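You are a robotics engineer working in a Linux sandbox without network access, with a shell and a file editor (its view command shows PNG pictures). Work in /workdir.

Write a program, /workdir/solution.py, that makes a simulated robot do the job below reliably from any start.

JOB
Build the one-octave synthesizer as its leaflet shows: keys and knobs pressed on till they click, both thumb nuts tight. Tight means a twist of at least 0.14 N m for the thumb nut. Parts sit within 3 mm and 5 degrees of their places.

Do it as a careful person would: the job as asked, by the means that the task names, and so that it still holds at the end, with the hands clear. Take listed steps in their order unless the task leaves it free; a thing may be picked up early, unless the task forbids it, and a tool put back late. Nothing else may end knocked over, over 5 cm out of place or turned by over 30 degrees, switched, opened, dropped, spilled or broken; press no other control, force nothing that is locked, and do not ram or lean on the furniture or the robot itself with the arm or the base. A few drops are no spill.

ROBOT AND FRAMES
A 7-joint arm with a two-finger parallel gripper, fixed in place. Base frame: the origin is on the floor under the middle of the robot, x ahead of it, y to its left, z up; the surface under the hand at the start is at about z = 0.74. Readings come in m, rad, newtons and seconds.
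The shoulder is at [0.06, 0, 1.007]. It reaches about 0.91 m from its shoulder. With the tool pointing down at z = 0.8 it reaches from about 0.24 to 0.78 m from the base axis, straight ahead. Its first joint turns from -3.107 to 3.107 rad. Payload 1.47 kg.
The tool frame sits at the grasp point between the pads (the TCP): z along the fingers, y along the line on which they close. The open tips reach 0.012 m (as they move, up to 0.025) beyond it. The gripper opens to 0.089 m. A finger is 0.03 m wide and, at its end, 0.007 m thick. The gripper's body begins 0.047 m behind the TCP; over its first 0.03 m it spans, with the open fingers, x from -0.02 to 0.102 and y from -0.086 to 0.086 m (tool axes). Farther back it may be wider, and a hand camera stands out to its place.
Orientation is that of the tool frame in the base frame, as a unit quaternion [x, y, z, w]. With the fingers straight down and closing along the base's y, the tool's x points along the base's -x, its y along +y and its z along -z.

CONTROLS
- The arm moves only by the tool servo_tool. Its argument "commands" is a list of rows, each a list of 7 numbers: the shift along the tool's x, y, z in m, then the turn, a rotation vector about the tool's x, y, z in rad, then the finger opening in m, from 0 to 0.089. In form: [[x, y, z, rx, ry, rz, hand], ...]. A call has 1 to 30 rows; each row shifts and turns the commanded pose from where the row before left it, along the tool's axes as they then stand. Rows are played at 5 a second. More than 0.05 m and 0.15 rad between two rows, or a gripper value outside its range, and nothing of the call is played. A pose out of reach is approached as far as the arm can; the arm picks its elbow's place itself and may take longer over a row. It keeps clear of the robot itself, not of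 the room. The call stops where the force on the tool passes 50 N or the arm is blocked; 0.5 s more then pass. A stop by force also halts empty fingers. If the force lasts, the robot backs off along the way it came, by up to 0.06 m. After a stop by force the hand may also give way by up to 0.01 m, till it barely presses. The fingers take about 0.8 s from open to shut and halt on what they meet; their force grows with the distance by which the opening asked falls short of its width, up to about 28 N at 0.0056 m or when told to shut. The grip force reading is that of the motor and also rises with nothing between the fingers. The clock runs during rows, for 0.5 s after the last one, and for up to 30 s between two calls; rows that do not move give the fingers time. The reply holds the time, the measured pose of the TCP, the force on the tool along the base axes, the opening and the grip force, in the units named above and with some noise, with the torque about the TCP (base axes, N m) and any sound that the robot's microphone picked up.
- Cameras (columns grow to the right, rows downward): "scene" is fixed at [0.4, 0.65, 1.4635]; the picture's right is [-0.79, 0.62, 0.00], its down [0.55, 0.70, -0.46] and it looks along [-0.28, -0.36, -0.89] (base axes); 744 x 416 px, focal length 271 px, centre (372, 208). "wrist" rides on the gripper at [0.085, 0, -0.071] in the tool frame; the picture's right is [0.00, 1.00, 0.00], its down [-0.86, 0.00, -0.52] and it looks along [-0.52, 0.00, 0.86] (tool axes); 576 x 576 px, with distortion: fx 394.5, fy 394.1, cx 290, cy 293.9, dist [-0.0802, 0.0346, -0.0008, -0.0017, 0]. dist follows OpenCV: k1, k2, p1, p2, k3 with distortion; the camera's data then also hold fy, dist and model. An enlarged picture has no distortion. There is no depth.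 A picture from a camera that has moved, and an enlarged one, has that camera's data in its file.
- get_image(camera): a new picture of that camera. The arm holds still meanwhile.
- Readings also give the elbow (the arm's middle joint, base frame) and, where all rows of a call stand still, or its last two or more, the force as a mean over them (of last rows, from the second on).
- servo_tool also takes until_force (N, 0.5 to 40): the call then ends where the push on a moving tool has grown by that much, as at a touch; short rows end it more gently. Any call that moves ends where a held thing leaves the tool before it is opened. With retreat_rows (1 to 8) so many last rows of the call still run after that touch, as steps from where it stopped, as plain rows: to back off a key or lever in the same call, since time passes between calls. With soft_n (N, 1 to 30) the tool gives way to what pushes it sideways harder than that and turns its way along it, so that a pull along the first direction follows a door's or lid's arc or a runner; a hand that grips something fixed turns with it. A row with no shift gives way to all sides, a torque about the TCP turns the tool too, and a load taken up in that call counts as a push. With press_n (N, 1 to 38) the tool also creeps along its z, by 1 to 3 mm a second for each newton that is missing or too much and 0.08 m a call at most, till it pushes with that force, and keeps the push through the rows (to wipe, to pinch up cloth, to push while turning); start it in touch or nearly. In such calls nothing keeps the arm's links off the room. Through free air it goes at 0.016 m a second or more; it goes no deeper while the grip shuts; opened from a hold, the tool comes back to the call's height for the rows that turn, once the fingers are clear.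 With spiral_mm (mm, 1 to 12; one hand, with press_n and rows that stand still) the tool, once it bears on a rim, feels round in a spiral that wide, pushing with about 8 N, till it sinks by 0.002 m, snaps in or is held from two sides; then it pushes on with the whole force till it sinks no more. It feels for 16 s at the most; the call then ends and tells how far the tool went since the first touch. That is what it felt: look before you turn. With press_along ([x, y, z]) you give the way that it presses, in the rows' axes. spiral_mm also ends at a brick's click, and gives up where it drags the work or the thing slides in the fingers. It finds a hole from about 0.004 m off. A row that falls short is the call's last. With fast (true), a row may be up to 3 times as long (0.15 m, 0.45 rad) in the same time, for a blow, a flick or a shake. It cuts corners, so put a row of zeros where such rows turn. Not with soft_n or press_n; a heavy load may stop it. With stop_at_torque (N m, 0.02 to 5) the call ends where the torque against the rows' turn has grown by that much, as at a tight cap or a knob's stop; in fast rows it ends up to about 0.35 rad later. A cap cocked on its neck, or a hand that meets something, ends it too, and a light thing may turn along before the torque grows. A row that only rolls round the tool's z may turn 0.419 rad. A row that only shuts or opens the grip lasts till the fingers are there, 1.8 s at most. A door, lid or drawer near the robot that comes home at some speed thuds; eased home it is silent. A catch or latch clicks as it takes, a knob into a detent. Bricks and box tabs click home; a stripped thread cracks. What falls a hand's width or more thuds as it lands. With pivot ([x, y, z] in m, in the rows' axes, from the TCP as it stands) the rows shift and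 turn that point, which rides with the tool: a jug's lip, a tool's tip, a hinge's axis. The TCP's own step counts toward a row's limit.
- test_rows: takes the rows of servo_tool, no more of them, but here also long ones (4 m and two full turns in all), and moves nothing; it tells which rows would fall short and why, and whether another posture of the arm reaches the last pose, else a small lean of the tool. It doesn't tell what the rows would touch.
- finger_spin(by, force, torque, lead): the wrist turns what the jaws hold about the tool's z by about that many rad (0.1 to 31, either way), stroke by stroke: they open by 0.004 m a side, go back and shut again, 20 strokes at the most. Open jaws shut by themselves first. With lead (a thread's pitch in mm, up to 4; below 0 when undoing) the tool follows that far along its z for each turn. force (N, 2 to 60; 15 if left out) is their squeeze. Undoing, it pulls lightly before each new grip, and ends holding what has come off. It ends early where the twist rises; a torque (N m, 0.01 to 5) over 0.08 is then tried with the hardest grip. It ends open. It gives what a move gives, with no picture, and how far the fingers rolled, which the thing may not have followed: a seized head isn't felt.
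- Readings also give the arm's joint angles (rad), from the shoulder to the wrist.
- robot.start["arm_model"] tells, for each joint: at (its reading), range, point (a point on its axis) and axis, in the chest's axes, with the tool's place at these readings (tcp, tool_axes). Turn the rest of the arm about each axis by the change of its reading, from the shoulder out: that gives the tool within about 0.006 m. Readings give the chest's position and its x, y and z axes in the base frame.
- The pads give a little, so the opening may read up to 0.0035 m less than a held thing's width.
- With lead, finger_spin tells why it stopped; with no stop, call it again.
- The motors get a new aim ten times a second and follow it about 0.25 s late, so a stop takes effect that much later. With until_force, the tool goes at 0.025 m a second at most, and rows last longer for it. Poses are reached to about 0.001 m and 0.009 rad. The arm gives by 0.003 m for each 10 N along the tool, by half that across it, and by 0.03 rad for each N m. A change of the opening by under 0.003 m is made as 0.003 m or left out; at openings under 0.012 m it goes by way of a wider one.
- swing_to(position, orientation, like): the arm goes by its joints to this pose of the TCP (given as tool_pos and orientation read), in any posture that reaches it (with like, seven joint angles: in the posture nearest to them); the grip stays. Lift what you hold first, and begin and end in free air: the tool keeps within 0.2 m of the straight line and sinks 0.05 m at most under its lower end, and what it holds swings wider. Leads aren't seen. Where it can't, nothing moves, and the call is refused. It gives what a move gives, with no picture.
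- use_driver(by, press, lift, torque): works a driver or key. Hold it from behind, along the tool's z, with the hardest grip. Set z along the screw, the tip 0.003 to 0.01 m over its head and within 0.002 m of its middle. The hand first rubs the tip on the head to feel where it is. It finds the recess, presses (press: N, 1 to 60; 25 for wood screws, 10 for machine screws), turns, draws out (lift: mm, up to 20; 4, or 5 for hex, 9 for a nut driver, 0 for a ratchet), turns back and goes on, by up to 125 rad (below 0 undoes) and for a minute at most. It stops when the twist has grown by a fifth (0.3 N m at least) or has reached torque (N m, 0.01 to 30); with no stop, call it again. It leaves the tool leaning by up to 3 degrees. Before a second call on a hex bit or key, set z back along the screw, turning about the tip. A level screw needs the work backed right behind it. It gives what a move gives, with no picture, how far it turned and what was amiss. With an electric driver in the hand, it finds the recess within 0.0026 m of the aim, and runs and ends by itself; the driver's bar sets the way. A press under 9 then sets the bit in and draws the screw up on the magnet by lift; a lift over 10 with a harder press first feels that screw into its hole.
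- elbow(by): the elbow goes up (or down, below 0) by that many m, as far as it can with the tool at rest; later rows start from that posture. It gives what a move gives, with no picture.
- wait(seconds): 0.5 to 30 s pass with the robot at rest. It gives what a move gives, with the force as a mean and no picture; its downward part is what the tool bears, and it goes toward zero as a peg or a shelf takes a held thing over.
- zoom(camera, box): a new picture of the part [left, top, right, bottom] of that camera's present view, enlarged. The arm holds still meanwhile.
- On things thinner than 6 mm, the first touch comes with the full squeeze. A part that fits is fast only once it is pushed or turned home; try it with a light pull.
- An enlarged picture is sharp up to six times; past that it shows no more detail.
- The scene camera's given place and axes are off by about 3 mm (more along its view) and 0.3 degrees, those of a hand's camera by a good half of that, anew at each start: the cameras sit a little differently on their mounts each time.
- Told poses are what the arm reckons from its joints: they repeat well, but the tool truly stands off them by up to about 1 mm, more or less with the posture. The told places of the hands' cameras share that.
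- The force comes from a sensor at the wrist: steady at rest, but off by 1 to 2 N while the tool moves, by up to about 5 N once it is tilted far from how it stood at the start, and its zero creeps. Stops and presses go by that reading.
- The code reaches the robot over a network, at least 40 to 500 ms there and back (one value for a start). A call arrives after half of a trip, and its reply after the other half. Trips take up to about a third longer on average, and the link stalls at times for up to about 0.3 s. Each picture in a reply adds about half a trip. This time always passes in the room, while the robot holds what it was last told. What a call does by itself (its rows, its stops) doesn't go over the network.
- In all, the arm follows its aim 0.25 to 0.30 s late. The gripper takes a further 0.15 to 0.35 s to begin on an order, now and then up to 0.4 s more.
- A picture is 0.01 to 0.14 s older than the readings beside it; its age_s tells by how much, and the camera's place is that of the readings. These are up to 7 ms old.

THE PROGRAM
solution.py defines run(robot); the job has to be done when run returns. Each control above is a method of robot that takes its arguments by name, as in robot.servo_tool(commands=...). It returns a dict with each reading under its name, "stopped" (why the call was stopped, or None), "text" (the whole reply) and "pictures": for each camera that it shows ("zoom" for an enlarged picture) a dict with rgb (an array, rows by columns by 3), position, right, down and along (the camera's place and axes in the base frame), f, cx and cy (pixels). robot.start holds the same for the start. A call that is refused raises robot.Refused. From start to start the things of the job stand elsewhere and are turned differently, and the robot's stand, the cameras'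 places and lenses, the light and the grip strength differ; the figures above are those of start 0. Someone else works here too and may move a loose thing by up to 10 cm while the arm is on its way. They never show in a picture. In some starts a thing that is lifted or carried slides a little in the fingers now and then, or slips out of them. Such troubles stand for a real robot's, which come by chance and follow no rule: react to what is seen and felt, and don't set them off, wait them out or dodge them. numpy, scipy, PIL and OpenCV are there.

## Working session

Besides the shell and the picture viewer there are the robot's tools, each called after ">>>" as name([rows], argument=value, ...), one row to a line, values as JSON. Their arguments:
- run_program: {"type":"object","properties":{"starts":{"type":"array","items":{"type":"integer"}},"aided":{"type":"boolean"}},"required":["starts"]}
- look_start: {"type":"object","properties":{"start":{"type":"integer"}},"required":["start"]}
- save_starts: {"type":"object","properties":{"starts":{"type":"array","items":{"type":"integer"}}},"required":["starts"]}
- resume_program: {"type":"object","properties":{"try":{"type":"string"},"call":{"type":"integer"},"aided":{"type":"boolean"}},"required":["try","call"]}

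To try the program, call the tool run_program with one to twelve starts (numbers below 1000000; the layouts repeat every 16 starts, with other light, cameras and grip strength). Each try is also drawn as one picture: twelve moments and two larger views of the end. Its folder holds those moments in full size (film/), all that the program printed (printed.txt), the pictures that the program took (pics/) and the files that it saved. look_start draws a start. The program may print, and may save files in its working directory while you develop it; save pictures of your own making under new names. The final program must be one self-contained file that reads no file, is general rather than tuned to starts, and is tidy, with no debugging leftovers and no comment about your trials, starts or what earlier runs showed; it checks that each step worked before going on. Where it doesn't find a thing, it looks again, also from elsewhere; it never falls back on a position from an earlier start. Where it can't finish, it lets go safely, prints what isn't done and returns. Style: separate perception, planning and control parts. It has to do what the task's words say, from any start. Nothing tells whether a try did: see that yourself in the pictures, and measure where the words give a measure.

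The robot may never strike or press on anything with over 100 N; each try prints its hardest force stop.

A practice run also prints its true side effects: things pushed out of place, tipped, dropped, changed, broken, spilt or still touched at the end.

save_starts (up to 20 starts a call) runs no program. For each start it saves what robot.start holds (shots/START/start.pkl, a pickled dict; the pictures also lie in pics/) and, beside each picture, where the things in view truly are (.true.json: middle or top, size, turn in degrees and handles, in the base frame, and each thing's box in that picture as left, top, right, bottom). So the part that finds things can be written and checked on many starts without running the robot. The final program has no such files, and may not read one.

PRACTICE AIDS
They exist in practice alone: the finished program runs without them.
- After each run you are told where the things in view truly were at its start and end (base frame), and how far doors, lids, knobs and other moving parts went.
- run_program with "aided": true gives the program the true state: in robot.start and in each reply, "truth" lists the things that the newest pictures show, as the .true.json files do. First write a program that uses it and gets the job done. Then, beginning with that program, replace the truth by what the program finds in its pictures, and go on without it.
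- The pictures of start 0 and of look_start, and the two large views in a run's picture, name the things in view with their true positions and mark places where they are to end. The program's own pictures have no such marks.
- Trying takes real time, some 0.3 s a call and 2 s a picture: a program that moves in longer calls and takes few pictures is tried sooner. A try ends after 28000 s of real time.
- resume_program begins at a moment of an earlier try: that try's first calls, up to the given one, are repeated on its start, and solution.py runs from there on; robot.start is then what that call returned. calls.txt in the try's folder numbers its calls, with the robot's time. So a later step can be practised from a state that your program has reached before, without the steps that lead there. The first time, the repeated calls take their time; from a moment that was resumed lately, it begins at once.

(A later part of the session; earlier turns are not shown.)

```bash
cd /workdir && sed -n 420,900p solution.py
```

```text
        axes = np.array([picture["right"], picture["down"], picture["along"]]).T
        self.told = shift(*picture["position"])
        self.told[:3, :3] = Rotation.from_matrix(axes).as_matrix()
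        self.pose = self.told @ mount
        self.focal = np.array([picture["f"], picture.get("fy", picture["f"])])
        self.middle = np.array([picture["cx"], picture["cy"]])
        self.distortion = np.array(picture.get("dist", np.zeros(5)), float)

    @property
    def eye(self):
        return self.pose[:3, 3]

    @property
    def pixels(self):
        return np.indices(self.size[::-1])[::-1].reshape(2, -1).T

    def project(self, points):
        local = (np.asarray(points) - self.eye) @ self.pose[:3, :3]
        depth = np.maximum(local[..., 2], 0.005)
        x, y = local[..., 0] / depth, local[..., 1] / depth
        k1, k2, p1, p2, _ = self.distortion
        square = np.minimum(x * x + y * y, 2.0)
        gain = 1 + k1 * square + k2 * square ** 2
        return np.stack([x * gain + 2 * p1 * x * y + p2 * (square + 2 * x * x),
                         y * gain + 2 * p2 * x * y + p1 * (square + 2 * y * y)], -1) * self.focal + self.middle

    def shows(self, points, border=2):
        pixels = self.project(points)
        return ((pixels > border) & (pixels < self.size - 1 - border)).all(-1)

    def locate(self, pixels, z):
        """The points at height z that these pixels show."""
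        matrix = np.array([[self.focal[0], 0, self.middle[0]], [0, self.focal[1], self.middle[1]], [0, 0, 1]])
        flat = cv2.undistortPoints(np.array(pixels, float).reshape(-1, 1, 2), matrix, self.distortion)[:, 0]
        rays = np.c_[flat, np.ones(len(flat))] @ self.pose[:3, :3].T
        return self.eye + rays * (z - self.eye[2]) / np.minimum(rays[:, 2:], -1e-3)

    def silhouette(self, things):
        mask = np.zeros(self.rgb.shape[:2], np.uint8)
        for thing in things:
            for solid in thing.shape.solids:
                corners = transform(thing.pose, solid.corners)
                if ((corners - self.eye) @ self.pose[:3, 2] > 0.01).all():
                    cv2.fillConvexPoly(mask, cv2.convexHull(np.int32(self.project(corners) * 16)), 1, shift=4)
        return mask > 0

    @cached_property
    def smooth(self):
        return cv2.GaussianBlur(self.rgb.astype(np.float32), (0, 0), 0.8)

    @cached_property
    def tint(self):
        """How much greener and how much warmer than the table each pixel is, whatever the light on it."""
        red, green, blue = cv2.GaussianBlur(np.log(np.float32(self.rgb) + 4), (0, 0), 1.0).transpose(2, 0, 1)
        tint = np.dstack([2 * green - red - blue, red - blue])
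        pixels = np.indices(self.size // 8).reshape(2, -1).T * 8
        samples = tint[tuple(pixels.T[::-1])]
        near = np.linalg.norm(self.locate(pixels, TABLE_Z)[:, :2], axis=1) < 0.8
        greenish = near & (np.abs(samples - (0.35, -0.15)) < (0.2, 0.3)).all(1)
        return tint - (np.median(samples[greenish], axis=0) if greenish.mean() > 0.03 else (0.32, -0.14))

    @cached_property
    def bare(self):
        """The pixels that have the colour of the table; in glare its green runs over, and it looks paler."""
        red, green, _ = self.smooth.transpose(2, 0, 1)
        pale = (green > 251) & (green > red + 2.5) & (self.tint[..., 0] < 0)
        return np.hypot(self.tint[..., 0] / np.where(pale, 0.22, 0.13), self.tint[..., 1] / 0.33) < 1

    @cached_property
    def clear(self):
        """The pixels that the hand leaves free."""
        return ~grow(self.silhouette([self.hand] if self.hand else []), 5)

    def patch(self, pose, half_width, half_length):
        """The grey picture, at 4 pixels to the mm, of a rectangle round a pose; None if it isn't all in view."""
        across, along = np.meshgrid(*[np.arange(-half, half + 0.1, 0.25) for half in (half_width, half_length)])
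        points = transform(pose, np.stack([across, along, np.zeros_like(along)], -1) * MM)
        pixels = np.float32(self.project(points))
        if self.shows(points).all() and cv2.remap(np.uint8(self.clear), pixels, None, cv2.INTER_NEAREST).all():
            return cv2.remap(self.smooth, pixels, None, cv2.INTER_LINEAR).mean(2)
        return None

    def change(self, earlier, z):
        """How much each pixel differs from an earlier picture from about the same place, whatever the exposure."""
        sources = np.float32(earlier.project(self.locate(self.pixels, z))).reshape(*self.size[::-1], 2)
        before = cv2.remap(earlier.smooth, sources, None, cv2.INTER_LINEAR, borderMode=cv2.BORDER_REPLICATE)
        before, now = np.log(before + 10), np.log(self.smooth + 10)
        now -= np.median((now - before)[self.clear], axis=0)
        return np.maximum(now - cv2.dilate(before, np.ones((5, 5))), cv2.erode(before, np.ones((5, 5))) - now).max(2)


def disc(radius):
    return cv2.getStructuringElement(cv2.MORPH_ELLIPSE, (2 * radius + 1, 2 * radius + 1))


def grow(mask, pixels):
    return cv2.dilate(np.uint8(mask), disc(pixels)) > 0


def shrink(mask, pixels):
    return ~grow(~mask, pixels)


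class Edges:
    """The edges of a thing that a view should show, each with the picture's contrast across it."""

    def __init__(self, view, thing, others, span):
        shape = thing.shape
        sight = unit(transform(inverse(thing.pose), view.eye) - shape.points)
        facing_a, facing_b = (sight * shape.face_a).sum(1), (sight * shape.face_b).sum(1)
        outline = facing_a * facing_b < 0
        index = np.nonzero(outline | ((facing_a > 0) & ~shape.rounded))[0]
        points = transform(thing.pose, shape.points[index])
        pixels = view.project(points)
        seen = view.shows(points, 4)
        seen[seen] = view.clear[tuple(np.int32(pixels[seen]).T[::-1])]
        for blocker in (thing, *others):
            seen[seen] = ~blocker.hides(points[seen], view.eye)
        index = index[seen]
        self.own, self.points, self.pixels = shape.points[index], points[seen], pixels[seen]
        self.outline = outline[index] | ((shape.face_a * shape.face_b).sum(1)[index] > 0.999)
        along = unit(view.project(transform(thing.pose, self.own + 0.1 * MM * shape.tangents[index])) - self.pixels)
        self.across = along[:, ::-1] * (-1, 1)
        self.rate = np.stack([((view.project(self.points + 0.1 * MM * axis) - self.pixels) * self.across).sum(1)
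                              for axis in np.eye(3)], 1) / (0.1 * MM)
        self.offsets = np.arange(-span, span + 0.25, 0.5)
        self.contrast = self._contrast(view, along) if len(index) else np.zeros((0, len(self.offsets)))

    def _contrast(self, view, along):
        steps = np.r_[self.offsets[0] - 0.5, self.offsets, self.offsets[-1] + 0.5]
        line = self.pixels[:, None] + steps[:, None] * self.across[:, None]
        colours = np.mean([cv2.remap(view.smooth, np.float32(line + side * along[:, None]), None, cv2.INTER_LINEAR,
                                     borderMode=cv2.BORDER_REPLICATE) for side in (-1.5, 0, 1.5)], axis=0)
        return np.linalg.norm(colours[:, 2:] - colours[:, :-2], axis=2)

    def sensitivity(self, frame):
        """By how many pixels each edge moves for a shift along, or a turn about, each axis of the frame."""
        axes = frame[:3, :3]
        return np.c_[self.rate @ axes, np.cross(self.points - frame[:3, 3], self.rate) @ axes]

    def ridges(self):
        """The strength, 0 to 1, of the contrast wherever it peaks."""
        peaks = self.contrast >= ndimage.maximum_filter1d(self.contrast, 5, axis=1)
        peaks[:, [0, -1]] = False
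        return peaks * self.contrast ** 2 / (self.contrast ** 2 + 5.0 ** 2)

    def nearest(self, tolerance):
        """The offset and the strength of the best contrast peak near each edge."""
        ridges = self.ridges()
        merit = ridges * np.sqrt(self.contrast) * np.exp(-0.5 * (self.offsets / tolerance) ** 2)
        rows, best = np.arange(len(merit)), np.clip(merit.argmax(1), 1, len(self.offsets) - 2)
        left, top, right = (self.contrast[rows, best + i] for i in (-1, 0, 1))
        between = np.clip(0.5 * (left - right) / np.minimum(left - 2 * top + right, -1e-6), -1, 1)
        offset = self.offsets[best] + 0.5 * between
        return offset, ridges[rows, best] / (1 + (offset / tolerance) ** 2) ** 2


@dataclass
class Fit:
    thing: Thing
    support: float  # the share of its edges that the picture confirms


def best_twist(view, thing, frame, reach, others):
    """Searches the whole reach for the twist that puts most edges on contrast."""
    leverage = Edges(view, thing, others, 1).sensitivity(frame)
    if len(leverage) < 6:
        return np.zeros(6)
    extent = np.percentile(np.abs(leverage), 90, axis=0) * reach
    edges = Edges(view, thing, others, int(min(np.linalg.norm(extent) + 4, 120)))
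    step = 1.5
    while np.prod(2 * (counts := np.int32(extent / step + 0.5)) + 1.0) > 25000:
        step *= 1.1
    grid = np.stack(np.meshgrid(*[np.arange(-n, n + 1) / max(n, 1) for n in counts]), -1).reshape(-1, 6)
    blur = max(1.2, 0.6 * step)
    some = slice(None, None, 1 + len(leverage) // 200)
    merit = np.minimum(1, 5 * blur * ndimage.gaussian_filter1d(edges.ridges()[some], 2 * blur, axis=1))
    merit *= np.where(edges.outline[some], 1, 0.5)[:, None]
    columns = np.float32(grid * reach) @ np.float32(2 * leverage[some].T) + len(edges.offsets) / 2
    columns = np.clip(np.int32(columns), 0, len(edges.offsets) - 1)
    score = merit[np.arange(len(merit)), columns].mean(1) - 0.02 * (grid ** 2).sum(1)
    return grid[score.argmax()] * reach


def refine(views, thing, frame, reach, others=(), twist=np.zeros(6)):
    """Draws the thing on to the nearest edges in all the views, starting from a twist in the frame's axes."""
    def moved():
        return thing.at(trued(frame @ nudge(twist) @ inverse(frame) @ thing.pose))

    for tolerance in (3.0, 2.0, 1.2, 1.2):
        found = [edges for view in views if (edges := Edges(view, moved(), others, 6)).outline.sum() >= 6]
        if not found:
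            return Fit(thing, 0.0)
        offset, weight = np.hstack([edges.nearest(tolerance) for edges in found])
        rates = np.vstack([edges.sensitivity(shift(*frame[:3, :3] @ twist[:3]) @ frame) for edges in found]) * reach
        trust = weight * min(1, 100 * len(found) / len(weight))
        share = np.divide(twist, reach, out=np.zeros(6), where=reach > 0)
        twist = twist + reach * np.linalg.solve(rates.T @ (rates * trust[:, None]) + 4 * np.eye(6),
                                                rates.T @ (trust * offset) - 4 * share)
    return Fit(moved(), float(np.mean(weight > 0.2)))


def fit(view, thing, frame, reach, others=()):
    """Moves the thing on to its edges in the picture, by about `reach` at most along and about the frame's axes."""
    reach = np.asarray(reach, float)
    return refine([view], thing, frame, reach, others, best_twist(view, thing, frame, reach, others))


def turns_unseen(thing):
    """Tells whether the thing looks the same however it is turned on the table."""
    return thing.kind in ROUND and abs(thing.pose[2, 2]) > 0.9


def fit_on_table(view, thing, distance, angle, others=()):
    angle = 0 if turns_unseen(thing) else angle
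    return fit(view, thing, shift(*thing.centre), [distance, distance, 0, 0, 0, angle], others)


class Table:
    """A map of the table top within the arm's reach, made from pictures from above."""

    CELL = 0.005
    SIZE = 440

    def __init__(self, views):
        points = self.points(np.indices((self.SIZE, self.SIZE)).transpose(2, 1, 0))
        seen, bare = np.zeros((2, self.SIZE, self.SIZE), int)
        for view in views:
            pixels = np.float32(view.project(points))
            light = np.log(view.smooth.mean(2) + 10)
            even = cv2.morphologyEx(light, cv2.MORPH_GRADIENT, np.ones((5, 5))) < 0.2
            telling = view.clear & (view.bare | (view.smooth.min(2) < 240))
            seen += cv2.remap(np.uint8(telling), pixels, None, cv2.INTER_NEAREST)
            bare += cv2.remap(np.uint8(view.clear & view.bare & even), pixels, None, cv2.INTER_NEAREST)
        self.outline = self._outline(np.float32((2 * bare > seen) - 0.2 * (2 * bare < seen)))
        self.top = cv2.fillConvexPoly(np.zeros(seen.shape, np.uint8), self.outline, 1) > 0
        self.bare = self.top & grow(bare > 0, 1)
        self.covered = self.top & (seen > 0) & ~self.bare
        self.room = ndimage.distance_transform_edt(self.top) * self.CELL

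    def _outline(self, evidence):
        """The corners of the rectangle of the table's size that takes in most of what looks like table."""
        length, width = (np.array(TABLE_SIZE) + 0.01) / self.CELL / 2
        radius, found = int(np.hypot(length, width)) + 1, []
        for angle in np.arange(0, 180) * DEG:
            corners = np.int32(np.round(rectangle(-length, length, -width, width) @ turn(z=angle)[:2, :2]))
            inside = cv2.fillConvexPoly(np.zeros((2 * radius + 1,) * 2, np.float32), corners + radius, 1)
            _, score, _, cell = cv2.minMaxLoc(cv2.filter2D(evidence, -1, inside, borderType=cv2.BORDER_CONSTANT))
            found.append((score, np.int32(corners + cell)))
        return max(found, key=lambda item: item[0])[1]

    def points(self, cells):
        flat = (np.asarray(cells) - self.SIZE / 2) * self.CELL
        return np.concatenate([flat, np.full_like(flat[..., :1], TABLE_Z)], -1)

    def cells(self, points):
        return np.clip(np.int32(np.round(np.asarray(points)[..., :2] / self.CELL + self.SIZE / 2)), 0, self.SIZE - 1)

    def margin(self, points):
        """How far the points are inside the table's edge."""
        return self.room[tuple(self.cells(points).T[::-1])]

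    def mask(self, view):
        """The pixels of a view that look at the table."""
        corners = self.points(self.outline)
        rim = np.linspace(corners, np.roll(corners, -1, 0), 20, axis=1).reshape(-1, 3)
        return cv2.fillPoly(np.zeros(view.rgb.shape[:2], np.uint8), [np.int32(view.project(rim))], 1) > 0

    def find_leaflet(self, case):
        """The leaflet stands where its footprint is covered and has bare table before it and beside it."""
        covered = cv2.fillConvexPoly(np.uint8(self.covered), cv2.convexHull(self.cells(case.corners)), 0)
        x, y = np.meshgrid(*[np.arange(-55, 56) * self.CELL] * 2)
        best, best_score = None, 0.015 / self.CELL ** 2
        for yaw in heading(case.pose[:3, 0]) + np.arange(-60, 60, 1.5) * DEG:
            across, behind = np.abs(x * np.cos(yaw) + y * np.sin(yaw)), y * np.cos(yaw) - x * np.sin(yaw)
            footprint = (across < 0.203) & (behind > 0) & (behind < 0.1)
            border = (across < 0.223) & (behind > -0.02) & (behind < 0.1) & ~footprint
            score = (cv2.filter2D(np.float32(covered), -1, np.float32(footprint) - border)
                     - 2 * cv2.filter2D(np.float32(self.bare), -1, np.float32(footprint) - 0.25 * border))
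            _, top, _, cell = cv2.minMaxLoc(score)
            if top > best_score:
                best, best_score = Thing("leaflet", LEAFLET, shift(*self.points(cell)) @ turn(z=yaw)), top
        return best


# Colours as View.tint measures them.
TINTS = {"grey": (-0.27, 0.08), "thumb nut": (0.05, 0.7), "red knob": (-1.0, 1.0), "yellow knob": (0.45, 1.25),
         "green knob": (0.8, -0.12), "blue knob": (-0.35, -0.75)}


def largest_region(mask):
    labels, count = ndimage.label(mask)
    return labels == 1 + np.bincount(labels.ravel(), minlength=2)[1:].argmax() if count else mask


def match_silhouette(view, evidence, pixel, span, thing):
    """Slides the thing's silhouette over the half-size evidence round a pixel; gives the best gain and pose."""
    anchor = view.project(thing.centre)
    outlines = [(view.project(transform(thing.pose, solid.corners)) - anchor) / 2 for solid in thing.shape.solids[:5]]
    radius = int(np.abs(np.vstack(outlines)).max()) + 1
    template = np.zeros((2 * radius + 1,) * 2, np.uint8)
    for outline in outlines:
        cv2.fillConvexPoly(template, cv2.convexHull(np.int32((outline + radius) * 16)), 1, shift=4)
    window = cv2.getRectSubPix(evidence, (2 * (radius + span) + 1,) * 2, tuple(map(float, pixel // 2 + 1)))
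    _, gain, _, place = cv2.minMaxLoc(cv2.matchTemplate(window, np.float32(template), cv2.TM_CCORR))
    centre = view.locate(2 * (pixel // 2 + place - span) + 0.5, thing.centre[2])[0]
    return 4 * gain, thing.moved(centre - thing.centre)


def hole_darkness(view, thing):
    """How dark a spot there is on the part's upper face, where its underside has a hole; 0 if that isn't in view."""
    y, half_length = (0, 6.5) if thing.kind in ROUND else (-41, 10)
    patch = view.patch(thing.pose @ shift(0, y * MM, thing.shape.high[2] * (thing.pose[2, 2] > 0)), 6.5, half_length)
    if patch is None:
        return 0.0
    patch = np.log(cv2.GaussianBlur(patch, (0, 0), 4) + 10)
    return float(cv2.morphologyEx(patch, cv2.MORPH_BLACKHAT, np.ones((35, 35)))[14:-14, 16:-16].max())


def label_darkness(view, key, y):
    """How much print there is on a white key's top, about `y` from its middle; 0 if that isn't in view."""
    patch = view.patch(key.pose @ shift(0, y * MM, key.shape.high[2]), 8, 4.5)
    if patch is None:
        return 0.0
    patch = cv2.GaussianBlur(patch, (0, 0), 2)
    return float(np.percentile(cv2.morphologyEx(patch, cv2.MORPH_BLACKHAT, np.ones((21, 21))), 95))


def right_way_round(view, thing):
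    """Tells whether a white key or a knob shows its hole just when, and just where, its pose has it in view."""
    if thing.kind in WHITE_ORDER and abs(thing.pose[2, 2]) > 0.8:
        return (hole_darkness(view, thing) > 0.2) == (thing.pose[2, 2] < 0)
    if thing.kind not in KNOB_X:
        return True
    radius = int(0.004 * view.focal[0] / np.linalg.norm(view.eye - thing.centre)) + 1
    darkness = cv2.morphologyEx(np.log(view.smooth.max(2) + 10), cv2.MORPH_BLACKHAT, disc(radius))
    _, depth, _, spot = cv2.minMaxLoc(darkness * (shrink(view.silhouette([thing]), 2 * radius // 3) & view.clear))
    facing = unit(thing.centre - view.eye) @ thing.pose[:3, 2]
    if depth < 0.3:
        return facing < 0.5
    return facing > 0 and np.linalg.norm(view.project(thing.pose[:3, 3]) - spot) < 1.2 * radius


def by_its_rings(views, thing):
    """Of the four poses in which the panel has the same outline, the one that the colours of its rings speak for."""
    circle = cylinder(0, 9, 11.7, 12, 13).corners[:24]

    def evidence(twin):
        total = 0.0
        for view, (kind, x) in product(views, KNOB_X.items()):
            points = transform(twin.pose, circle + (x * MM, 0, 0))
            if unit(view.eye - points[0]) @ twin.pose[:3, 2] > 0.1:
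                pixels = tuple(np.int32(view.project(points[view.shows(points)]) + 0.5).T[::-1])
                colour = (view.tint[pixels] - TINTS["grey"]) @ unit(np.subtract(TINTS[kind], TINTS["grey"]))
                total += (colour - 0.2)[view.clear[pixels]].sum()
        return total

    centre = shift(*thing.shape.centre)
    twins = [thing.at(thing.pose @ centre @ turn(*axis * np.pi) @ inverse(centre)) for axis in np.eye(3)]
    return max([thing, *twins], key=evidence) if thing.kind == "panel" else thing


def colour_fits(view, thing):
    """Tells whether the picture has the thing's colour where the thing should be."""
    inside = shrink(view.silhouette([thing]), 1) & view.clear
    around = grow(inside, 20) & ~grow(inside, 6) & view.bare
    around = around if around.sum() > 50 else view.bare
    if inside.sum() < 10 or not around.any():
        return False
    tint = np.median(view.tint[inside], axis=0)
    brightness = np.log(np.percentile(view.smooth[inside].max(1), 70) / np.median(view.smooth[around].max(1)))
    nearest = min(TINTS, key=lambda name: np.linalg.norm(tint - TINTS[name]))
    if nearest in ("thumb nut", "yellow knob") and thing.upright:
        if hole_darkness(view, thing) > 0.2 or tint[1] < 0.6:
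            nearest = "thumb nut"
        elif brightness > 0.3:
            nearest = "yellow knob"
    if thing.kind in ROUND:
        return nearest == thing.kind
    return nearest == "grey" and {"black key": brightness < 0.45, "case": True}.get(thing.kind, brightness > -0.05)


def is_gone(view, thing):
    """Tells whether the view shows bare table where the thing should be."""
    inside = shrink(view.silhouette([thing]), 2) & view.clear
    if inside.sum() < 20 or not view.shows(thing.centre) or view.bare[inside].mean() < 0.6:
        return False
    dark = np.median(view.smooth[inside]) < 0.4 * np.median(view.smooth[view.bare])
    return not dark and fit_on_table(view, thing, 0.003, 0.03).support < 0.6


def identify(view, thing, others):
    """Fits a part in a close view. It may turn out to be a white key of another kind, or to lie in another way."""
    def tried(guess):
        if guess.grounded:
            result = fit_on_table(view, guess, 0.01, 8 * DEG, others)
        else:
            result = fit(view, guess, shift(*guess.centre), [0.004, 0.004, 0.003, 0.06, 0.06, 0.06], others)
        doubtful = guess.grounded and not right_way_round(view, result.thing)
        return Fit(guess, 0.0) if doubtful else Fit(by_its_rings([view], result.thing), result.support)

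    expected = tried(thing)
    if expected.support > 0.9 or not thing.grounded or thing.kind == "panel":
        return expected
    kinds = sorted(set(WHITE_ORDER)) if thing.kind in WHITE_ORDER else [thing.kind]
    along = heading(thing.pose[:3, 1]) - np.pi / 2
    rivals = [tried(lying(model, *thing.centre[:2], along + yaw * DEG)) for kind in kinds for model in rests(kind, True)
              for yaw in ([0] if turns_unseen(model) else range(0, 360, 20 if kind in ROUND else 180))]
    rival = max(rivals, key=lambda result: result.support + 0.05 * (result.thing.kind == thing.kind))
    return rival if rival.support > max(expected.support + 0.08, 0.7) else expected


class Relief:
    """The heights of the things on the table."""

    CELL = 0.0015
    SIZE = 1400

    def __init__(self, things):
        self.heights = np.full((self.SIZE, self.SIZE), TABLE_Z, np.float32)
        solids = [transform(thing.pose, solid.corners) for thing in things for solid in thing.shape.solids]
        for corners in sorted(solids, key=lambda corners: corners[:, 2].max()):
            cv2.fillConvexPoly(self.heights, cv2.convexHull(self.cells(corners)), float(corners[:, 2].max()))
        self.heights = cv2.erode(self.heights, np.ones((2, 2)))

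    def cells(self, points):
        return np.clip(np.int32(points[..., :2] / self.CELL + self.SIZE / 2 + 0.5), 0, self.SIZE - 1)

    def height(self, points):
        cells = self.cells(points)
        return self.heights[cells[..., 1], cells[..., 0]]

    def seen_from(self, view):
        """The height of what each pixel of a view shows."""
        low, high = (np.float32(view.locate(view.pixels, TABLE_Z + z)) for z in (0, 0.07))
        shown = low[:, 2]
        for share in np.linspace(0, 1, 29, dtype=np.float32):
            points = low + share * (high - low)
            shown = np.where(self.height(points) >= points[:, 2], points[:, 2], shown)
        return shown.reshape(view.size[::-1])


class Scan:
    """A view from above, sorted into the pixels that show something new and those that show nothing."""

    def __init__(self, view, table, known):
        self.view = view
        self.usable = view.clear & shrink(table.mask(view), 2) & ~grow(view.silhouette(known + view.load), 2)
        self.new, self.empty = self.usable & ~view.bare, 1.0 * (self.usable & shrink(view.bare, 1))
        self.smallest = 0.4 * np.pi * (0.0094 * view.focal[0] / (view.eye[2] - TABLE_Z)) ** 2

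    def guesses(self, blob, models):
        """The models, in the poses in which their silhouettes cover most of a blob; the best first."""
        view, pixels = self.view, np.argwhere(blob)[:, ::-1]
        pixel = np.int32(pixels.mean(0))
        span = int(np.abs(pixels - pixel).max() / 2) + 2
        x, y, _ = view.locate(pixel, TABLE_Z + 0.01)[0]
        evidence = np.float32((grow(blob, 2) & self.new) - self.empty)
        half = np.pad(cv2.resize(evidence, None, fx=0.5, fy=0.5, interpolation=cv2.INTER_AREA), 1)
        found = []
        for model in models:
            if view.silhouette([lying(model, x, y)]).sum() < 3 * len(pixels):
                yaws = [0] if turns_unseen(model) else np.arange(0, 360, 7.5) * DEG
                tried = [match_silhouette(view, half, pixel, span, lying(model, x, y, yaw)) for yaw in yaws]
                gains = np.array([gain for gain, _ in tried])
                found += [tried[i] for i in np.nonzero(gains >= ndimage.maximum_filter1d(gains, 7, mode="wrap"))[0]]
        found.sort(key=lambda item: -item[0])
        return [thing for gain, thing in found[:12] if gain > 0.7 * found[0][0]]

    def cover(self, thing):
        """By how many pixels the thing explains what is new, and the share that these are of its silhouette."""
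        inside = self.view.silhouette([thing])
        pixels = self.new[inside].sum() - self.empty[inside].sum()
        return pixels, pixels / max(1, self.usable[inside].sum())

    def things(self, models):
        """The things like these models that lie on the table."""
        view, found = self.view, []
        while (blob := largest_region(grow(shrink(self.new, 1), 1))).sum() > self.smallest:
            fits = [fit_on_table(view, guess, 0.006, 6 * DEG) for guess in self.guesses(blob, models)
                    if colour_fits(view, guess)]
```

```bash
cd /workdir && sed -n 900,1200p solution.py
```

```text
                    if colour_fits(view, guess)]
            best = max((result for result in fits if self.cover(result.thing)[1] > 0.45), default=None,
                       key=lambda result: self.cover(result.thing)[0] * (1 + result.support))
            inside = view.silhouette([best.thing]) if best else blob
            if best and best.support > 0.45 and view.shows(best.thing.corners).all():
                if (shown := self.usable[inside].mean()) > 0.75:
                    found.append(Fit(best.thing, best.support * shown))
            self.new &= ~(grow(inside, 3) if (inside & blob).any() else blob)
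        return found


class Clues:
    """What a view tells about a part that has fallen: the pixels that speak for it or against it, and new edges."""

    DIRECTIONS = 12

    def __init__(self, scan, kind, relief, case, portrait):
        view, new, same = scan.view, scan.new, False
        if portrait:
            change, over = view.change(portrait, TABLE_Z + 0.03), grow(view.silhouette([case]), 2)
            new, same = new | (over & (change > 0.12)), over & (change < 0.05)
        alike = self._alike(view, kind)
        self.view, self.relief = view, relief
        self.new = new & alike & view.clear
        self.evidence = cv2.GaussianBlur(np.float32(np.where(alike, new - 0.1 * same, -0.7) * view.clear), (0, 0), 1.5)

    @staticmethod
    def _alike(view, kind):
        """The pixels whose colour a part of this kind could have."""
        if kind in ROUND:
            return ~view.bare & (np.linalg.norm(view.tint - TINTS[kind], axis=2) < 0.55)
        light = view.smooth.max(2)
        brightness = np.log((light + 1) / np.median(light[view.bare] if view.bare.any() else light))
        grey = ~view.bare & (np.linalg.norm(view.tint - TINTS["grey"], axis=2) < 0.4)
        return grey & (brightness < 0.45 if kind == "black key" else brightness > -0.3)

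    @cached_property
    def floor(self):
        return self.relief.seen_from(self.view) - 0.001

    @cached_property
    def edges(self):
        """For each direction, how near each pixel is to an edge that runs that way; edges by what is new count most."""
        dx, dy = (cv2.Sobel(self.view.smooth, -1, *order, scale=1 / 8) for order in ((1, 0), (0, 1)))
        xx, yy, xy = (dx * dx).sum(2), (dy * dy).sum(2), (dx * dy).sum(2)
        contrast, normal = np.sqrt(xx + yy), 0.5 * np.arctan2(2 * xy, xx - yy)
        peaks = cv2.Canny(*(np.int16(20 * contrast * f(normal)) for f in (np.cos, np.sin)), 30, 50, L2gradient=True) > 0
        weight = self.view.clear * np.where(grow(self.new, 4), 1, 0.3)
        strength = peaks * weight * contrast ** 2 / (contrast ** 2 + 3 ** 2)
        maps = [np.float32(strength * (np.abs(np.cos(normal - angle)) < 0.25))
                for angle in np.arange(self.DIRECTIONS) * np.pi / self.DIRECTIONS]
        return np.array([cv2.GaussianBlur(cv2.dilate(layer, np.ones((3, 3))), (0, 0), 1.5) for layer in maps])

    def spots(self):
        """The patches of what is new, each as its area, the view and its pixels."""
        solid = grow(shrink(self.new, 1), 1)
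        labels, _ = ndimage.label(grow(solid, 8))
        areas = np.bincount(labels[solid]) * ((self.view.eye[2] - TABLE_Z) / self.view.focal[0]) ** 2
        return [(area, self.view, np.argwhere(solid & (labels == label))[:, ::-1])
                for label, area in enumerate(areas) if area > 0.008 ** 2]

    def amount(self, place):
        """How much is new round a place."""
        return cv2.getRectSubPix(np.float32(self.new), (81, 81), tuple(self.view.project(place))).sum()

    def _look_up(self, points):
        pixels = self.view.project(points)
        x, y = np.moveaxis(np.clip(np.int32(pixels + 0.5), 0, self.view.size - 1), -1, 0)
        seen = (np.abs(pixels - self.view.size / 2) < self.view.size / 2).all(-1) & (points[..., 2] > self.floor[y, x])
        return pixels, x, y, seen

    def cover(self, points):
        """How much speaks for a part that fills these points, -1 to 1."""
        _, x, y, seen = self._look_up(points)
        return (self.evidence[y, x] * seen).mean(-1)

    def outline(self, points, tangents, facing):
        """The share of the edges facing the camera that are there in the picture."""
        pixels, x, y, seen = self._look_up(points)
        along = self.view.project(points + MM * tangents) - pixels
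        directions = np.int32(np.round(heading(along.T).T / np.pi * self.DIRECTIONS)) % self.DIRECTIONS
        return (self.edges[directions, y, x] * seen * facing).sum(-1) / np.maximum(facing.sum(-1), 1)


class Search:
    """Seeks a part that may lie any way up and on other things, by breeding the poses that suit the clues."""

    def __init__(self, kind, clues, relief):
        self.kind, self.shape, self.clues, self.relief = kind, SHAPES[kind], clues, relief
        self.random = np.random.default_rng(0)
        self.bulk = self.random.permutation(self.shape.bulk - self.shape.centre)[:70]
        self.some = self.random.permutation(len(self.shape.points))[:130]
        self.lengthwise = Rotation.from_euler("z", 90 * (kind == "panel"), degrees=True)  # lays its length along y

    def score(self, turns, centres, by_edges=True):
        def placed(vectors):
            return vectors @ turns.transpose(0, 2, 1)

        shape, some = self.shape, self.some
        bulk = placed(self.bulk) + centres[:, None]
        depth = self.relief.height(bulk) - bulk[..., 2]
        score = np.mean([clues.cover(bulk) for clues in self.clues], axis=0)
        score -= 2 * np.clip(depth / 0.004, 0, 1).mean(1) + np.clip((-depth.max(1) - 0.005) / 0.03, 0, 1)
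        if by_edges:
            own = shape.points[some] - shape.centre
            points, tangents = placed(own) + centres[:, None], placed(shape.tangents[some])
            for clues in self.clues:
                eyes = ((clues.view.eye - centres)[:, None] @ turns)[:, 0]
                a, b = (eyes @ faces[some].T > (own * faces[some]).sum(1) for faces in (shape.face_a, shape.face_b))
                score += 2 * clues.outline(points, tangents, (a != b) | (a & ~shape.rounded[some])) / len(self.clues)
        return score

    def seeds(self, view, pixels, count):
        """Poses near those of rest, in which the part shows at one of the pixels."""
        random = self.random
        angles = np.c_[random.uniform(0, 360, count), random.normal(0, 12, count),
                       90 * random.integers(4, size=count) + random.normal(0, 12, count)]
        turns = (Rotation.from_euler("ZXY", angles, degrees=True) * self.lengthwise).as_matrix()
        picked = random.choice(pixels, count)
        low, high = view.locate(picked, TABLE_Z), view.locate(picked, TABLE_Z + 0.075)
        points = low + random.uniform(0.05, 1, (count, 1)) * (high - low)
        return turns, points - (turns @ random.choice(self.bulk, count)[..., None])[..., 0]

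    def vary(self, turns, centres, size):
        """Poses near the given ones; some are rolled over or turned end for end."""
        random, count = self.random, len(turns)
        size = size * np.exp(random.normal(0, 0.7, (count, 1)))
        jumps = np.c_[np.zeros(count), 0.5 * random.integers(4, size=count), random.integers(2, size=count)] * np.pi
        jumps *= random.random((count, 1)) < 0.2
        jumps = self.lengthwise.inv() * Rotation.from_euler("xyz", jumps) * self.lengthwise
        extent = np.ptp(self.bulk, axis=0)
        arms = np.sqrt((extent ** 2).sum() - extent ** 2) / 2
        steps = Rotation.from_rotvec(random.normal(0, size, (count, 3)) / arms) * jumps
        slides = random.normal(0, size, (count, 3)) * (extent / extent.min()) ** 0.5
        return turns @ steps.as_matrix(), centres + (turns @ slides[..., None])[..., 0]

    def best_of_each_sort(self, turns, centres, scores, count):
        """The best poses, with only a few of those that are much alike."""
        order = np.argsort(-scores)
        sorts = np.round(np.c_[centres / 0.012, turns[:, :, 1:].reshape(-1, 6) * 1.5])[order]
        kept = order[np.sort(np.unique(sorts, axis=0, return_index=True)[1])[:count]]
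        return turns[kept], centres[kept], scores[kept]

    def run(self, view, pixels, others):
        """The likeliest poses of the part that shows at these pixels of a view."""
        turns, centres = self.seeds(view, pixels, 15000)
        turns, centres, _ = self.best_of_each_sort(turns, centres, self.score(turns, centres, False), 800)
        scores = self.score(turns, centres)
        for size, count in zip(np.geomspace(0.003, 0.0005, 24), np.int32(np.geomspace(250, 8, 24))):
            turns, centres, scores = self.best_of_each_sort(turns, centres, scores, count)
            parents = np.arange(700) % len(turns)
            young = self.vary(turns[parents], centres[parents], size)
            turns, centres, scores = map(np.concatenate, zip((turns, centres, scores), (*young, self.score(*young))))
        found = []
        for rotation, centre, _ in zip(*self.best_of_each_sort(turns, centres, scores, 6)):
            pose = shift(*centre - rotation @ self.shape.centre)
            pose[:3, :3] = rotation
            thing = Thing(self.kind, self.shape, pose)
            found.append(self.polish(thing, [0.003, 0.003, 0.003, 0.1, 0.1, 0.1], others))
            flat = self.polish(settled(thing), [0.004, 0.004, 0, 0, 0, 0.1], others)
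            found.append(Fit(flat.thing, flat.support + 0.05))  # most parts end up flat on the table
        return found

    def polish(self, thing, reach, others):
        views = [clues.view for clues in self.clues]
        result = refine(views, by_its_rings(views, thing), shift(*thing.centre), np.array(reach), others)
        score = self.score(result.thing.pose[None, :3, :3], result.thing.centre[None])[0]
        return Fit(by_its_rings(views, result.thing), float(score + result.support) / 3)


def calibrate(views, case):
    """Finds how the camera sits on its mount, and the case's pose, from pictures of the case from several sides."""
    def placed(values):
        return case.at(case.pose @ shift(*values[6:8]) @ turn(z=values[8]))

    def misfit(values, matches):
        errors = [values / [0.003, 0.003, 0.003, 0.004, 0.004, 0.004, 1, 1, 1] * 0.1]
        for view, edges, targets, scale in matches:
            view.pose = view.told @ nudge(values[:6])
            pixels = view.project(transform(placed(values).pose, edges.own))
            errors.append(scale * ((pixels - targets) * edges.across).sum(1))
        return np.concatenate(errors)

    values = np.zeros(9)
    for doubt in (1.0, 0.5, 0.15):
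        for view in views:
            view.pose = view.told @ nudge(values[:6])
        reach = doubt * np.array([0.012, 0.012, 0.008, 0, 0, 0.03])
        fits = [fit(view, placed(values), shift(*case.centre), reach) for view in views]
        matches = []
        for view, result in zip(views, fits):
            if result.support > max(0.5, 0.8 * max(other.support for other in fits)):
                edges = Edges(view, result.thing, (), 6)
                offset, weight = edges.nearest(1.2)
                scale = np.sqrt(weight / weight.sum()) * np.linalg.norm(view.eye - case.centre) / view.focal[0] / MM
                matches.append((view, edges, edges.pixels + offset[:, None] * edges.across, scale))
        values = least_squares(misfit, values, x_scale=MM, args=(matches,)).x
    return (nudge(values[:6]), placed(values)) if len(matches) >= 3 else None


class World:
    """What is known to be on the table."""

    def __init__(self, table, case):
        self.table, self.case = table, case
        self.leaflet = table.find_leaflet(case)
        self.loose = []
        self.lost = None  # the kind of a part that has fallen or has been moved, until it turns up
        self.suspects = []  # the poses that it could have
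        self.doubted = []  # places where a part couldn't be taken
        self.portraits = []  # the case from above, as it looked after the last step

    @property
    def fixtures(self):
        return [self.case, self.leaflet] if self.leaflet else [self.case]

    def obstacles(self, without=None):
        return self.fixtures + [thing for thing in self.loose if thing is not without]

    def missing(self, needed):
        """How many parts of each kind haven't been found, of those that `needed` counts."""
        return needed - Counter(thing.kind for thing in self.loose)

    def surplus(self, needed):
        """The parts of those kinds of which there seem to be too many."""
        extra = Counter(thing.kind for thing in self.loose) - needed
        return [thing for thing in self.loose if thing.kind in extra]

    def doubts(self, thing):
        return sum(np.linalg.norm(place - thing.centre) < 0.015 for place in self.doubted)

    def forget(self, things):
        self.loose = [thing for thing in self.loose if thing not in things]

    def update(self, views, needed, caution):
        """Takes in what views from above show; `needed` counts the parts of each kind that are still loose.

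        The more `caution`, 0 to 1, the clearer the lost part has to show before it counts as found.
        """
        self._follow_case(views)
        self.forget([thing for thing in self.loose if any(is_gone(view, thing) for view in views)])
        if self.lost in self.missing(needed):
            self.forget([thing for thing in self.surplus(needed) if any(view.shows(thing.centre) for view in views)])
            for result in self._sightings(views, set(self.missing(needed)) - {self.lost}, self.loose):
                if result.support > 0.7 and result.thing.kind in self.missing(needed):
                    self._add(result.thing)
            self.suspects += self._search(views)
            likely = [result for result in self.suspects if result.thing.kind == self.lost
                      and result.support > 0.35 + caution * (0.1 + 0.08 * self.doubts(result.thing))]
            if likely:
                self.loose.append(max(likely, key=lambda one: one.support - 0.1 * self.doubts(one.thing)).thing)
        odd = [thing for thing in self.loose if not (thing.upright and thing.grounded)]
        earlier, self.loose = [thing for thing in self.loose if thing not in odd], odd
        for thing in [result.thing for result in self._sightings(views, needed, odd)] + earlier:
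            self._add(thing)
        if self.lost not in self.missing(needed):
            self.lost, self.suspects = None, []

    def _sightings(self, views, kinds, known):
        """The parts of these kinds that the views show lying as they were laid out; the clearest first."""
        models = [model for kind in sorted(kinds) for model in rests(kind)]
        scans = [Scan(view, self.table, self.fixtures + known) for view in views if models]
        return sorted((result for scan in scans for result in scan.things(models)), key=lambda result: -result.support)

    def _add(self, thing):
        """Adds a thing unless its place is taken."""
        if all(other.distance((thing.points + thing.centre) / 2) > 0 for other in self.loose if other.grounded):
            self.loose.append(thing)

    def _follow_case(self, views):
        """Finds the case again if the views don't show it where it was."""
        showing = [view for view in views if view.shows(self.case.corners).all()]
        if showing and all(fit_on_table(view, self.case, 0.005, 0.03).support < 0.5 for view in showing):
            found = [result for view in views
                     for result in Scan(view, self.table, self.fixtures[1:]).things([self.case.at(np.eye(4))])]
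            self.case = max(found + [Fit(self.case, 0.55)], key=lambda result: result.support).thing

    def _search(self, views):
        """The poses that the lost part could have, at the three largest spots that nothing known accounts for."""
        relief, clues = Relief([self.case] + self.loose), []
        for view in views:
            portrait = next((other for other in self.portraits if np.linalg.norm(view.eye - other.eye) < 0.01), None)
            clues.append(Clues(Scan(view, self.table, self.obstacles()), self.lost, relief, self.case, portrait))
        searched, found = [], []
        for _, view, pixels in sorted((spot for one in clues for spot in one.spots()), key=lambda spot: -spot[0]):
            place = view.locate(pixels.mean(0), TABLE_Z + 0.02)[0]
            showing = sorted((one for one in clues if one.view.shows(place)), key=lambda one: -one.amount(place))
            fresh = all(np.linalg.norm(place - other) > 0.04 for other in searched)
            if showing and fresh and len(searched) < 3 and self.table.margin(place) > 0.015:
                searched.append(place)
                for result in Search(self.lost, showing[:4], relief).run(view, pixels, self.obstacles()):
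                    explained = view.silhouette([result.thing])[tuple(pixels.T[::-1])].mean()
                    found.append(Fit(result.thing, result.support * min(1.0, 0.5 + explained)))
        return found
# ======================================================================================================
# Planning
# ======================================================================================================

STAND = Thing("stand", Shape([cylinder(0, 0, 120, 600, 1100)], spacing=25), np.eye(4))
FINGER_HALF_WIDTH = 0.015
LOOKING_GAP = 0.04  # the opening at which the fingers leave a part in plain view
```

```bash
cd /workdir && sed -n 1640,2242p solution.py | head -300
```

```text
            if lowest(movers) < 0.03 or clearance(movers, obstacles, 0.02) < 0.015:
                return False
            if not self._arm_is_free(joints, obstacles[:2]):
                return False
        return True


# ======================================================================================================
# Control
# ======================================================================================================

class Setback(Exception):
    """Something didn't go as planned; the step is tried again after a look at `place`, or for the `lost` kind."""

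    def __init__(self, reason, place=None, lost=None):
        super().__init__(reason)
        self.place, self.lost = place, lost


class Failure(Exception):
    """Something went wrong that another try wouldn't mend."""


class Arm:
    """Moves the tool and the fingers, and keeps track of the commanded pose and of what is held."""

    def __init__(self, robot):
        self.robot, self.reading = robot, robot.start
        self.aim, self.opening = self.pose, min(robot.start["width"], 0.089)
        self.camera = inverse(self.pose) @ View(robot.start["pictures"]["wrist"], np.eye(4)).told
        self.looks = 0
        self.mount = np.eye(4)
        self.held = None  # a Thing, with its pose in the tool's frame
        self.clicked = False  # since the last part was taken

    @property
    def pose(self):
        pose = shift(*self.reading["tool_pos"])
        pose[:3, :3] = Rotation.from_quat(self.reading["orientation"]).as_matrix()
        return pose

    @property
    def joints(self):
        return np.array(self.reading["joint angles"])

    @property
    def width(self):
        return self.reading["width"]

    def _note(self, reading):
        """Takes in a reply; tells whether the call ran to its end."""
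        self.reading = reading
        self.clicked |= any(sound in str(reading.get("heard")) for sound in ("snap", "click"))
        distance, angle = gap(self.aim, self.pose)
        if reading["stopped"] or distance > 0.002:
            self.aim = shift(*self.pose[:3, 3] - self.aim[:3, 3]) @ self.aim
        if angle > 0.02:
            self.aim = self.pose
        return not reading["stopped"]

    def _check_hold(self):
        if self.held and self.reading["stopped"]:
            self._note(self.robot.wait(seconds=1.0))
        if self.held and self.width < 0.005:
            kind, self.held = self.held.kind, None
            raise Setback(f"the {kind} slipped out of the fingers", self.pose[:3, 3], kind)

    def _rows(self, start, end, step):
        twist = difference(start, end)
        count = int(max(1, np.ceil(np.linalg.norm(twist[:3]) / step), np.ceil(np.linalg.norm(twist[3:]) / 0.14)))
        twist /= count
        return [[*twist[:3] @ turn(*twist[3:] * i)[:3, :3], *twist[3:], self.opening] for i in range(count)]

    def move(self, *poses, step=0.04, guard=None, soft=None):
        """Goes straight through the poses; with a guard, only until the push grows by that many newtons."""
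        rows = [row for start, end in zip((self.aim, *poses), poses) for row in self._rows(start, end, step)]
        rows.append([0] * 6 + [self.opening])
        options = {name: value for name, value in (("until_force", guard), ("soft_n", soft)) if value}
        arrived = True
        while rows and arrived:
            batch, rows = np.array(rows[:30]), rows[30:]
            for row in batch:
                self.aim = self.aim @ nudge(row[:6])
            arrived = self._note(self.robot.servo_tool(commands=batch.tolist(), **options))
        self._check_hold()
        return arrived

    def rise(self, height, guard=None):
        return self.move(shift(z=height) @ self.aim, guard=guard)

    def settle(self, pose, guard=None):
        """Goes to a pose exactly. The arm ignores very small steps, so the last one is made large enough."""
        for _ in range(3):
            if not self.move(shift(z=0.004) @ pose @ turn(z=0.025), pose, guard=guard):
                return False
            if gap(pose, self.pose)[0] < 0.0009:
                break
            self.aim = shift(*self.pose[:3, 3] - self.aim[:3, 3]) @ self.aim
        return True

    def swing(self, pose, joints):
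        """Goes to a pose by the joints; False if that is refused."""
        quaternion = Rotation.from_matrix(pose[:3, :3]).as_quat()
        try:
            reading = self.robot.swing_to(position=pose[:3, 3].tolist(), orientation=quaternion.tolist(),
                                          like=joints.tolist())
        except self.robot.Refused:
            return False
        self.aim = pose
        arrived = self._note(reading)
        self._check_hold()
        if not arrived and gap(pose, self.pose)[0] > 0.005:
            self.rise(0.03, guard=10)
            raise Setback("the arm was stopped on its way", self.pose[:3, 3])
        return True

    def feel_for_hole(self):
        """Feels round in a small spiral, pushing lightly, till the held part sinks."""
        self._note(self.robot.servo_tool(commands=[[0, 0, 0, 0, 0, 0, self.opening]] * 2, press_n=8, spiral_mm=2.5))
        self.aim = self.pose
        self._check_hold()

    def grip(self, opening):
        if opening != self.opening:
            self.opening = opening
            self._note(self.robot.servo_tool(commands=[[0, 0, 0, 0, 0, 0, float(opening)]]))

    def squeeze(self, least):
        """Shuts the fingers on a part at least this wide. They grow longer as they shut, so they stop if it's gone."""
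        if least > 0.04:
            self.grip(least - 0.005)
        if least <= 0.04 or self.width > least:
            self.grip(0.0)

    def drag(self, way):
        """Slides along with a light push on whatever is under the finger tips."""
        rows = self._rows(self.aim, shift(*way) @ self.aim, 0.004)
        self._note(self.robot.servo_tool(commands=np.array(rows).tolist(), press_n=4, until_force=11))
        self.aim = self.pose

    def release(self, slack):
        self.held = None
        self.grip(min(self.width + slack, 0.089))

    def spin(self, torque, pitch):
        """Screws down what is between the fingers, by some turns; gives the twist at which it stuck, if it did."""
        reading = self.robot.finger_spin(by=31, force=15, torque=torque, lead=pitch)
        self._note(reading)
        self.aim, self.opening = self.pose, self.width
        ending = reading["stopped"] or ""
        slipped = re.search(r"(\d+\.\d+) N m", ending)
        return torque if "torque asked for" in ending else float(slipped[1]) if slipped else 0.0

    def look(self):
        """A picture from the wrist."""
        self._note(self.robot.wait(seconds=0.5))
        view = View(self.robot.get_image(camera="wrist")["pictures"]["wrist"], self.mount)
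        self.looks += 1  # the camera's told place on the tool is averaged over all pictures
        self.camera = self.camera @ nudge(difference(self.camera, inverse(self.pose) @ view.told) / self.looks)
        view.hand = hand(view.told @ inverse(self.camera), max(self.width, 0.0))
        view.load = carried(view.hand.pose, 0.0, self.held)[1:]
        return view


# ======================================================================================================
# The job
# ======================================================================================================

NUT_TORQUE = 0.2  # N m, aimed at
NUT_TIGHT = 0.16  # N m, accepted where the pads slip first; the job asks for 0.14
THREAD_PITCH = 0.8  # mm
SAFE_HOVER = 78  # mm; a part's underside this high clears everything on the case


class Job:
    def __init__(self, robot):
        self.arm = Arm(robot)
        self.kinematics = Kinematics(robot.start)
        self.planner = Planner(self.kinematics, self.arm.camera)
        self.world = None
        self.grasp = None  # the last one made
        self.lookouts = []  # the poses from which the case's portraits were taken
        self.done = 0

    @property
    def needed(self):
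        """How many parts of each kind should be lying about."""
        held = [self.arm.held.kind] if self.arm.held else []
        return Counter(step.kind for step in STEPS[self.done:]) - Counter(held)

    # Getting about

    def obstacles(self):
        return self.world.obstacles() if self.world else []

    def travel(self, goal):
        """Goes up, across and down to a pose in free air."""
        arm = self.arm
        first, stops = self.planner.route(arm.joints, arm.aim, goal, arm.width, arm.held, self.obstacles())
        if stops is None:
            self.planner.failed.append(goal)
            raise Setback("there is no free way")
        if gap(arm.aim, first)[0] > 0.002:
            arm.move(first)
        for pose, joints in stops:
            if not arm.swing(pose, joints):
                postures = np.linspace(arm.joints, joints, 6)[1:-1]
                way = [(self.kinematics.forward(posture)[0], posture) for posture in postures]
                for via, posture in way + [(pose, joints)]:
                    if not arm.swing(via, posture):
                        arm.move(via)
        if gap(arm.aim, goal)[0] > 0.002:
            arm.move(goal, guard=12 if lowest(carried(goal, arm.width, arm.held)) < 0.07 else None)
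        if np.greater(gap(arm.pose, goal), (0.005, 0.05)).any():
            self.planner.failed.append(goal)
            raise Setback("the arm didn't get there")

    # Looking

    def look_from(self, tools):
        """Pictures from those of the poses that the arm gets to."""
        if not self.arm.held:
            self.arm.grip(0.089)
        views = []
        for tool in tools:
            if tool is not None:
                with suppress(Setback):
                    self.travel(tool)
                    views.append(self.arm.look())
        return views

    def above(self, point, distance, veer=0.0):
        return self.planner.overhead(np.r_[point[:2], TABLE_Z], distance, self.obstacles(), veer)

    def either_side(self, point, distance, veer=0.0):
        """Two viewpoints that show how high the things round a point are."""
        aside = turn(z=self.kinematics.bearing(point) + veer)[:3, 1] * distance / 4
        return [self.above(point + side * aside, distance, veer) for side in (-1, 1)]

    def find_case(self):
        """Looks over the table from high up, for its edges, the case and the leaflet."""
        views = []
        for radius, lean in ((0.46, 0.15), (0.36, 0.0), (0.55, 0.1)):
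            tools = []
            for bearing in np.arange(105, -75, -35) * DEG:
                tool = hand_down(bearing, np.arcsin(-self.arm.camera[0, 2]) + lean)
                eye = self.kinematics.polar(radius, bearing, 0.56)
                tools.append(shift(*eye - (tool @ self.arm.camera)[:3, 3]) @ tool)
            views += self.look_from(tools)
            table = Table(views)
            found = [result for view in views for result in Scan(view, table, []).things(rests("case"))]
            best = max(found, key=lambda result: result.support, default=None)
            if best and best.support > 0.6:
                self.world = World(table, best.thing)
                return
        raise Failure("the case isn't to be seen")

    def calibrate_camera(self):
        """Looks at the case from several sides, to measure it and the camera's place; tells whether that worked."""
        case, back = self.world.case, heading(self.world.case.pose[:3, 1])
        stations = (0, 0.5, 0.36), (90, 0.1, 0.22), (90, 0.6, 0.24), (0, 0, 0.2), (-90, 0.1, 0.22), (-140, 0.45, 0.26)
        tools = [self.planner.viewpoint(case.centre, distance, back + yaw * DEG, pitch, self.obstacles())
                 for yaw, pitch, distance in stations]
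        result = calibrate(self.look_from(tools), case)
        if result:
            self.arm.mount, self.world.case = result
        return bool(result)

    def take_portraits(self):
        """Pictures of the case as it now is, against which a part that falls on it will show."""
        self.lookouts = self.either_side(self.world.case.centre, 0.32)
        self.world.portraits = self.look_from(self.lookouts)
        for view in self.world.portraits:  # a stray part that is there already is blotted out
            view.smooth[grow(view.silhouette([thing for thing in self.world.loose if not thing.grounded]), 3)] = 0

    def take_stock(self, tools, caution=1.0):
        """Updates the case's place and the loose parts with pictures from these poses."""
        self.world.update(self.look_from(tools + (self.lookouts if self.world.lost else [])), self.needed, caution)

    def survey(self, distance, veer, caution=1.0):
        """Looks at all of the table that the arm can reach."""
        points = []
        radii = np.linspace(0.2 + 0.38 * distance, 0.88 - 0.46 * distance, int(np.ceil(0.82 / distance)))
        for count, radius in enumerate(radii):
            ring = [self.kinematics.polar(radius, bearing) for bearing in np.arange(-2.2, 2.2, 0.02) * (-1) ** count]
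            ring = [point for point in ring if self.world.table.margin(point) > 0.04]
            stops = int(np.ceil(len(ring) * 0.02 * radius / (0.52 * distance))) + 1
            points += [ring[i] for i in np.linspace(0, len(ring) - 1, stops).astype(int) if ring]
        self.take_stock([self.above(point, distance, veer) for point in points], caution)

    # Taking and laying down

    def miss(self, thing, reason):
        """Forgets a part that couldn't be taken; gives the setback that has it looked for."""
        self.world.forget([thing])
        self.world.doubted.append(thing.centre)
        return Setback(reason, thing.centre, thing.kind)

    def inspect(self, thing, grasp):
        """Finds a part exactly, from just short of the grasp; tells whether the grasp still suits it."""
```

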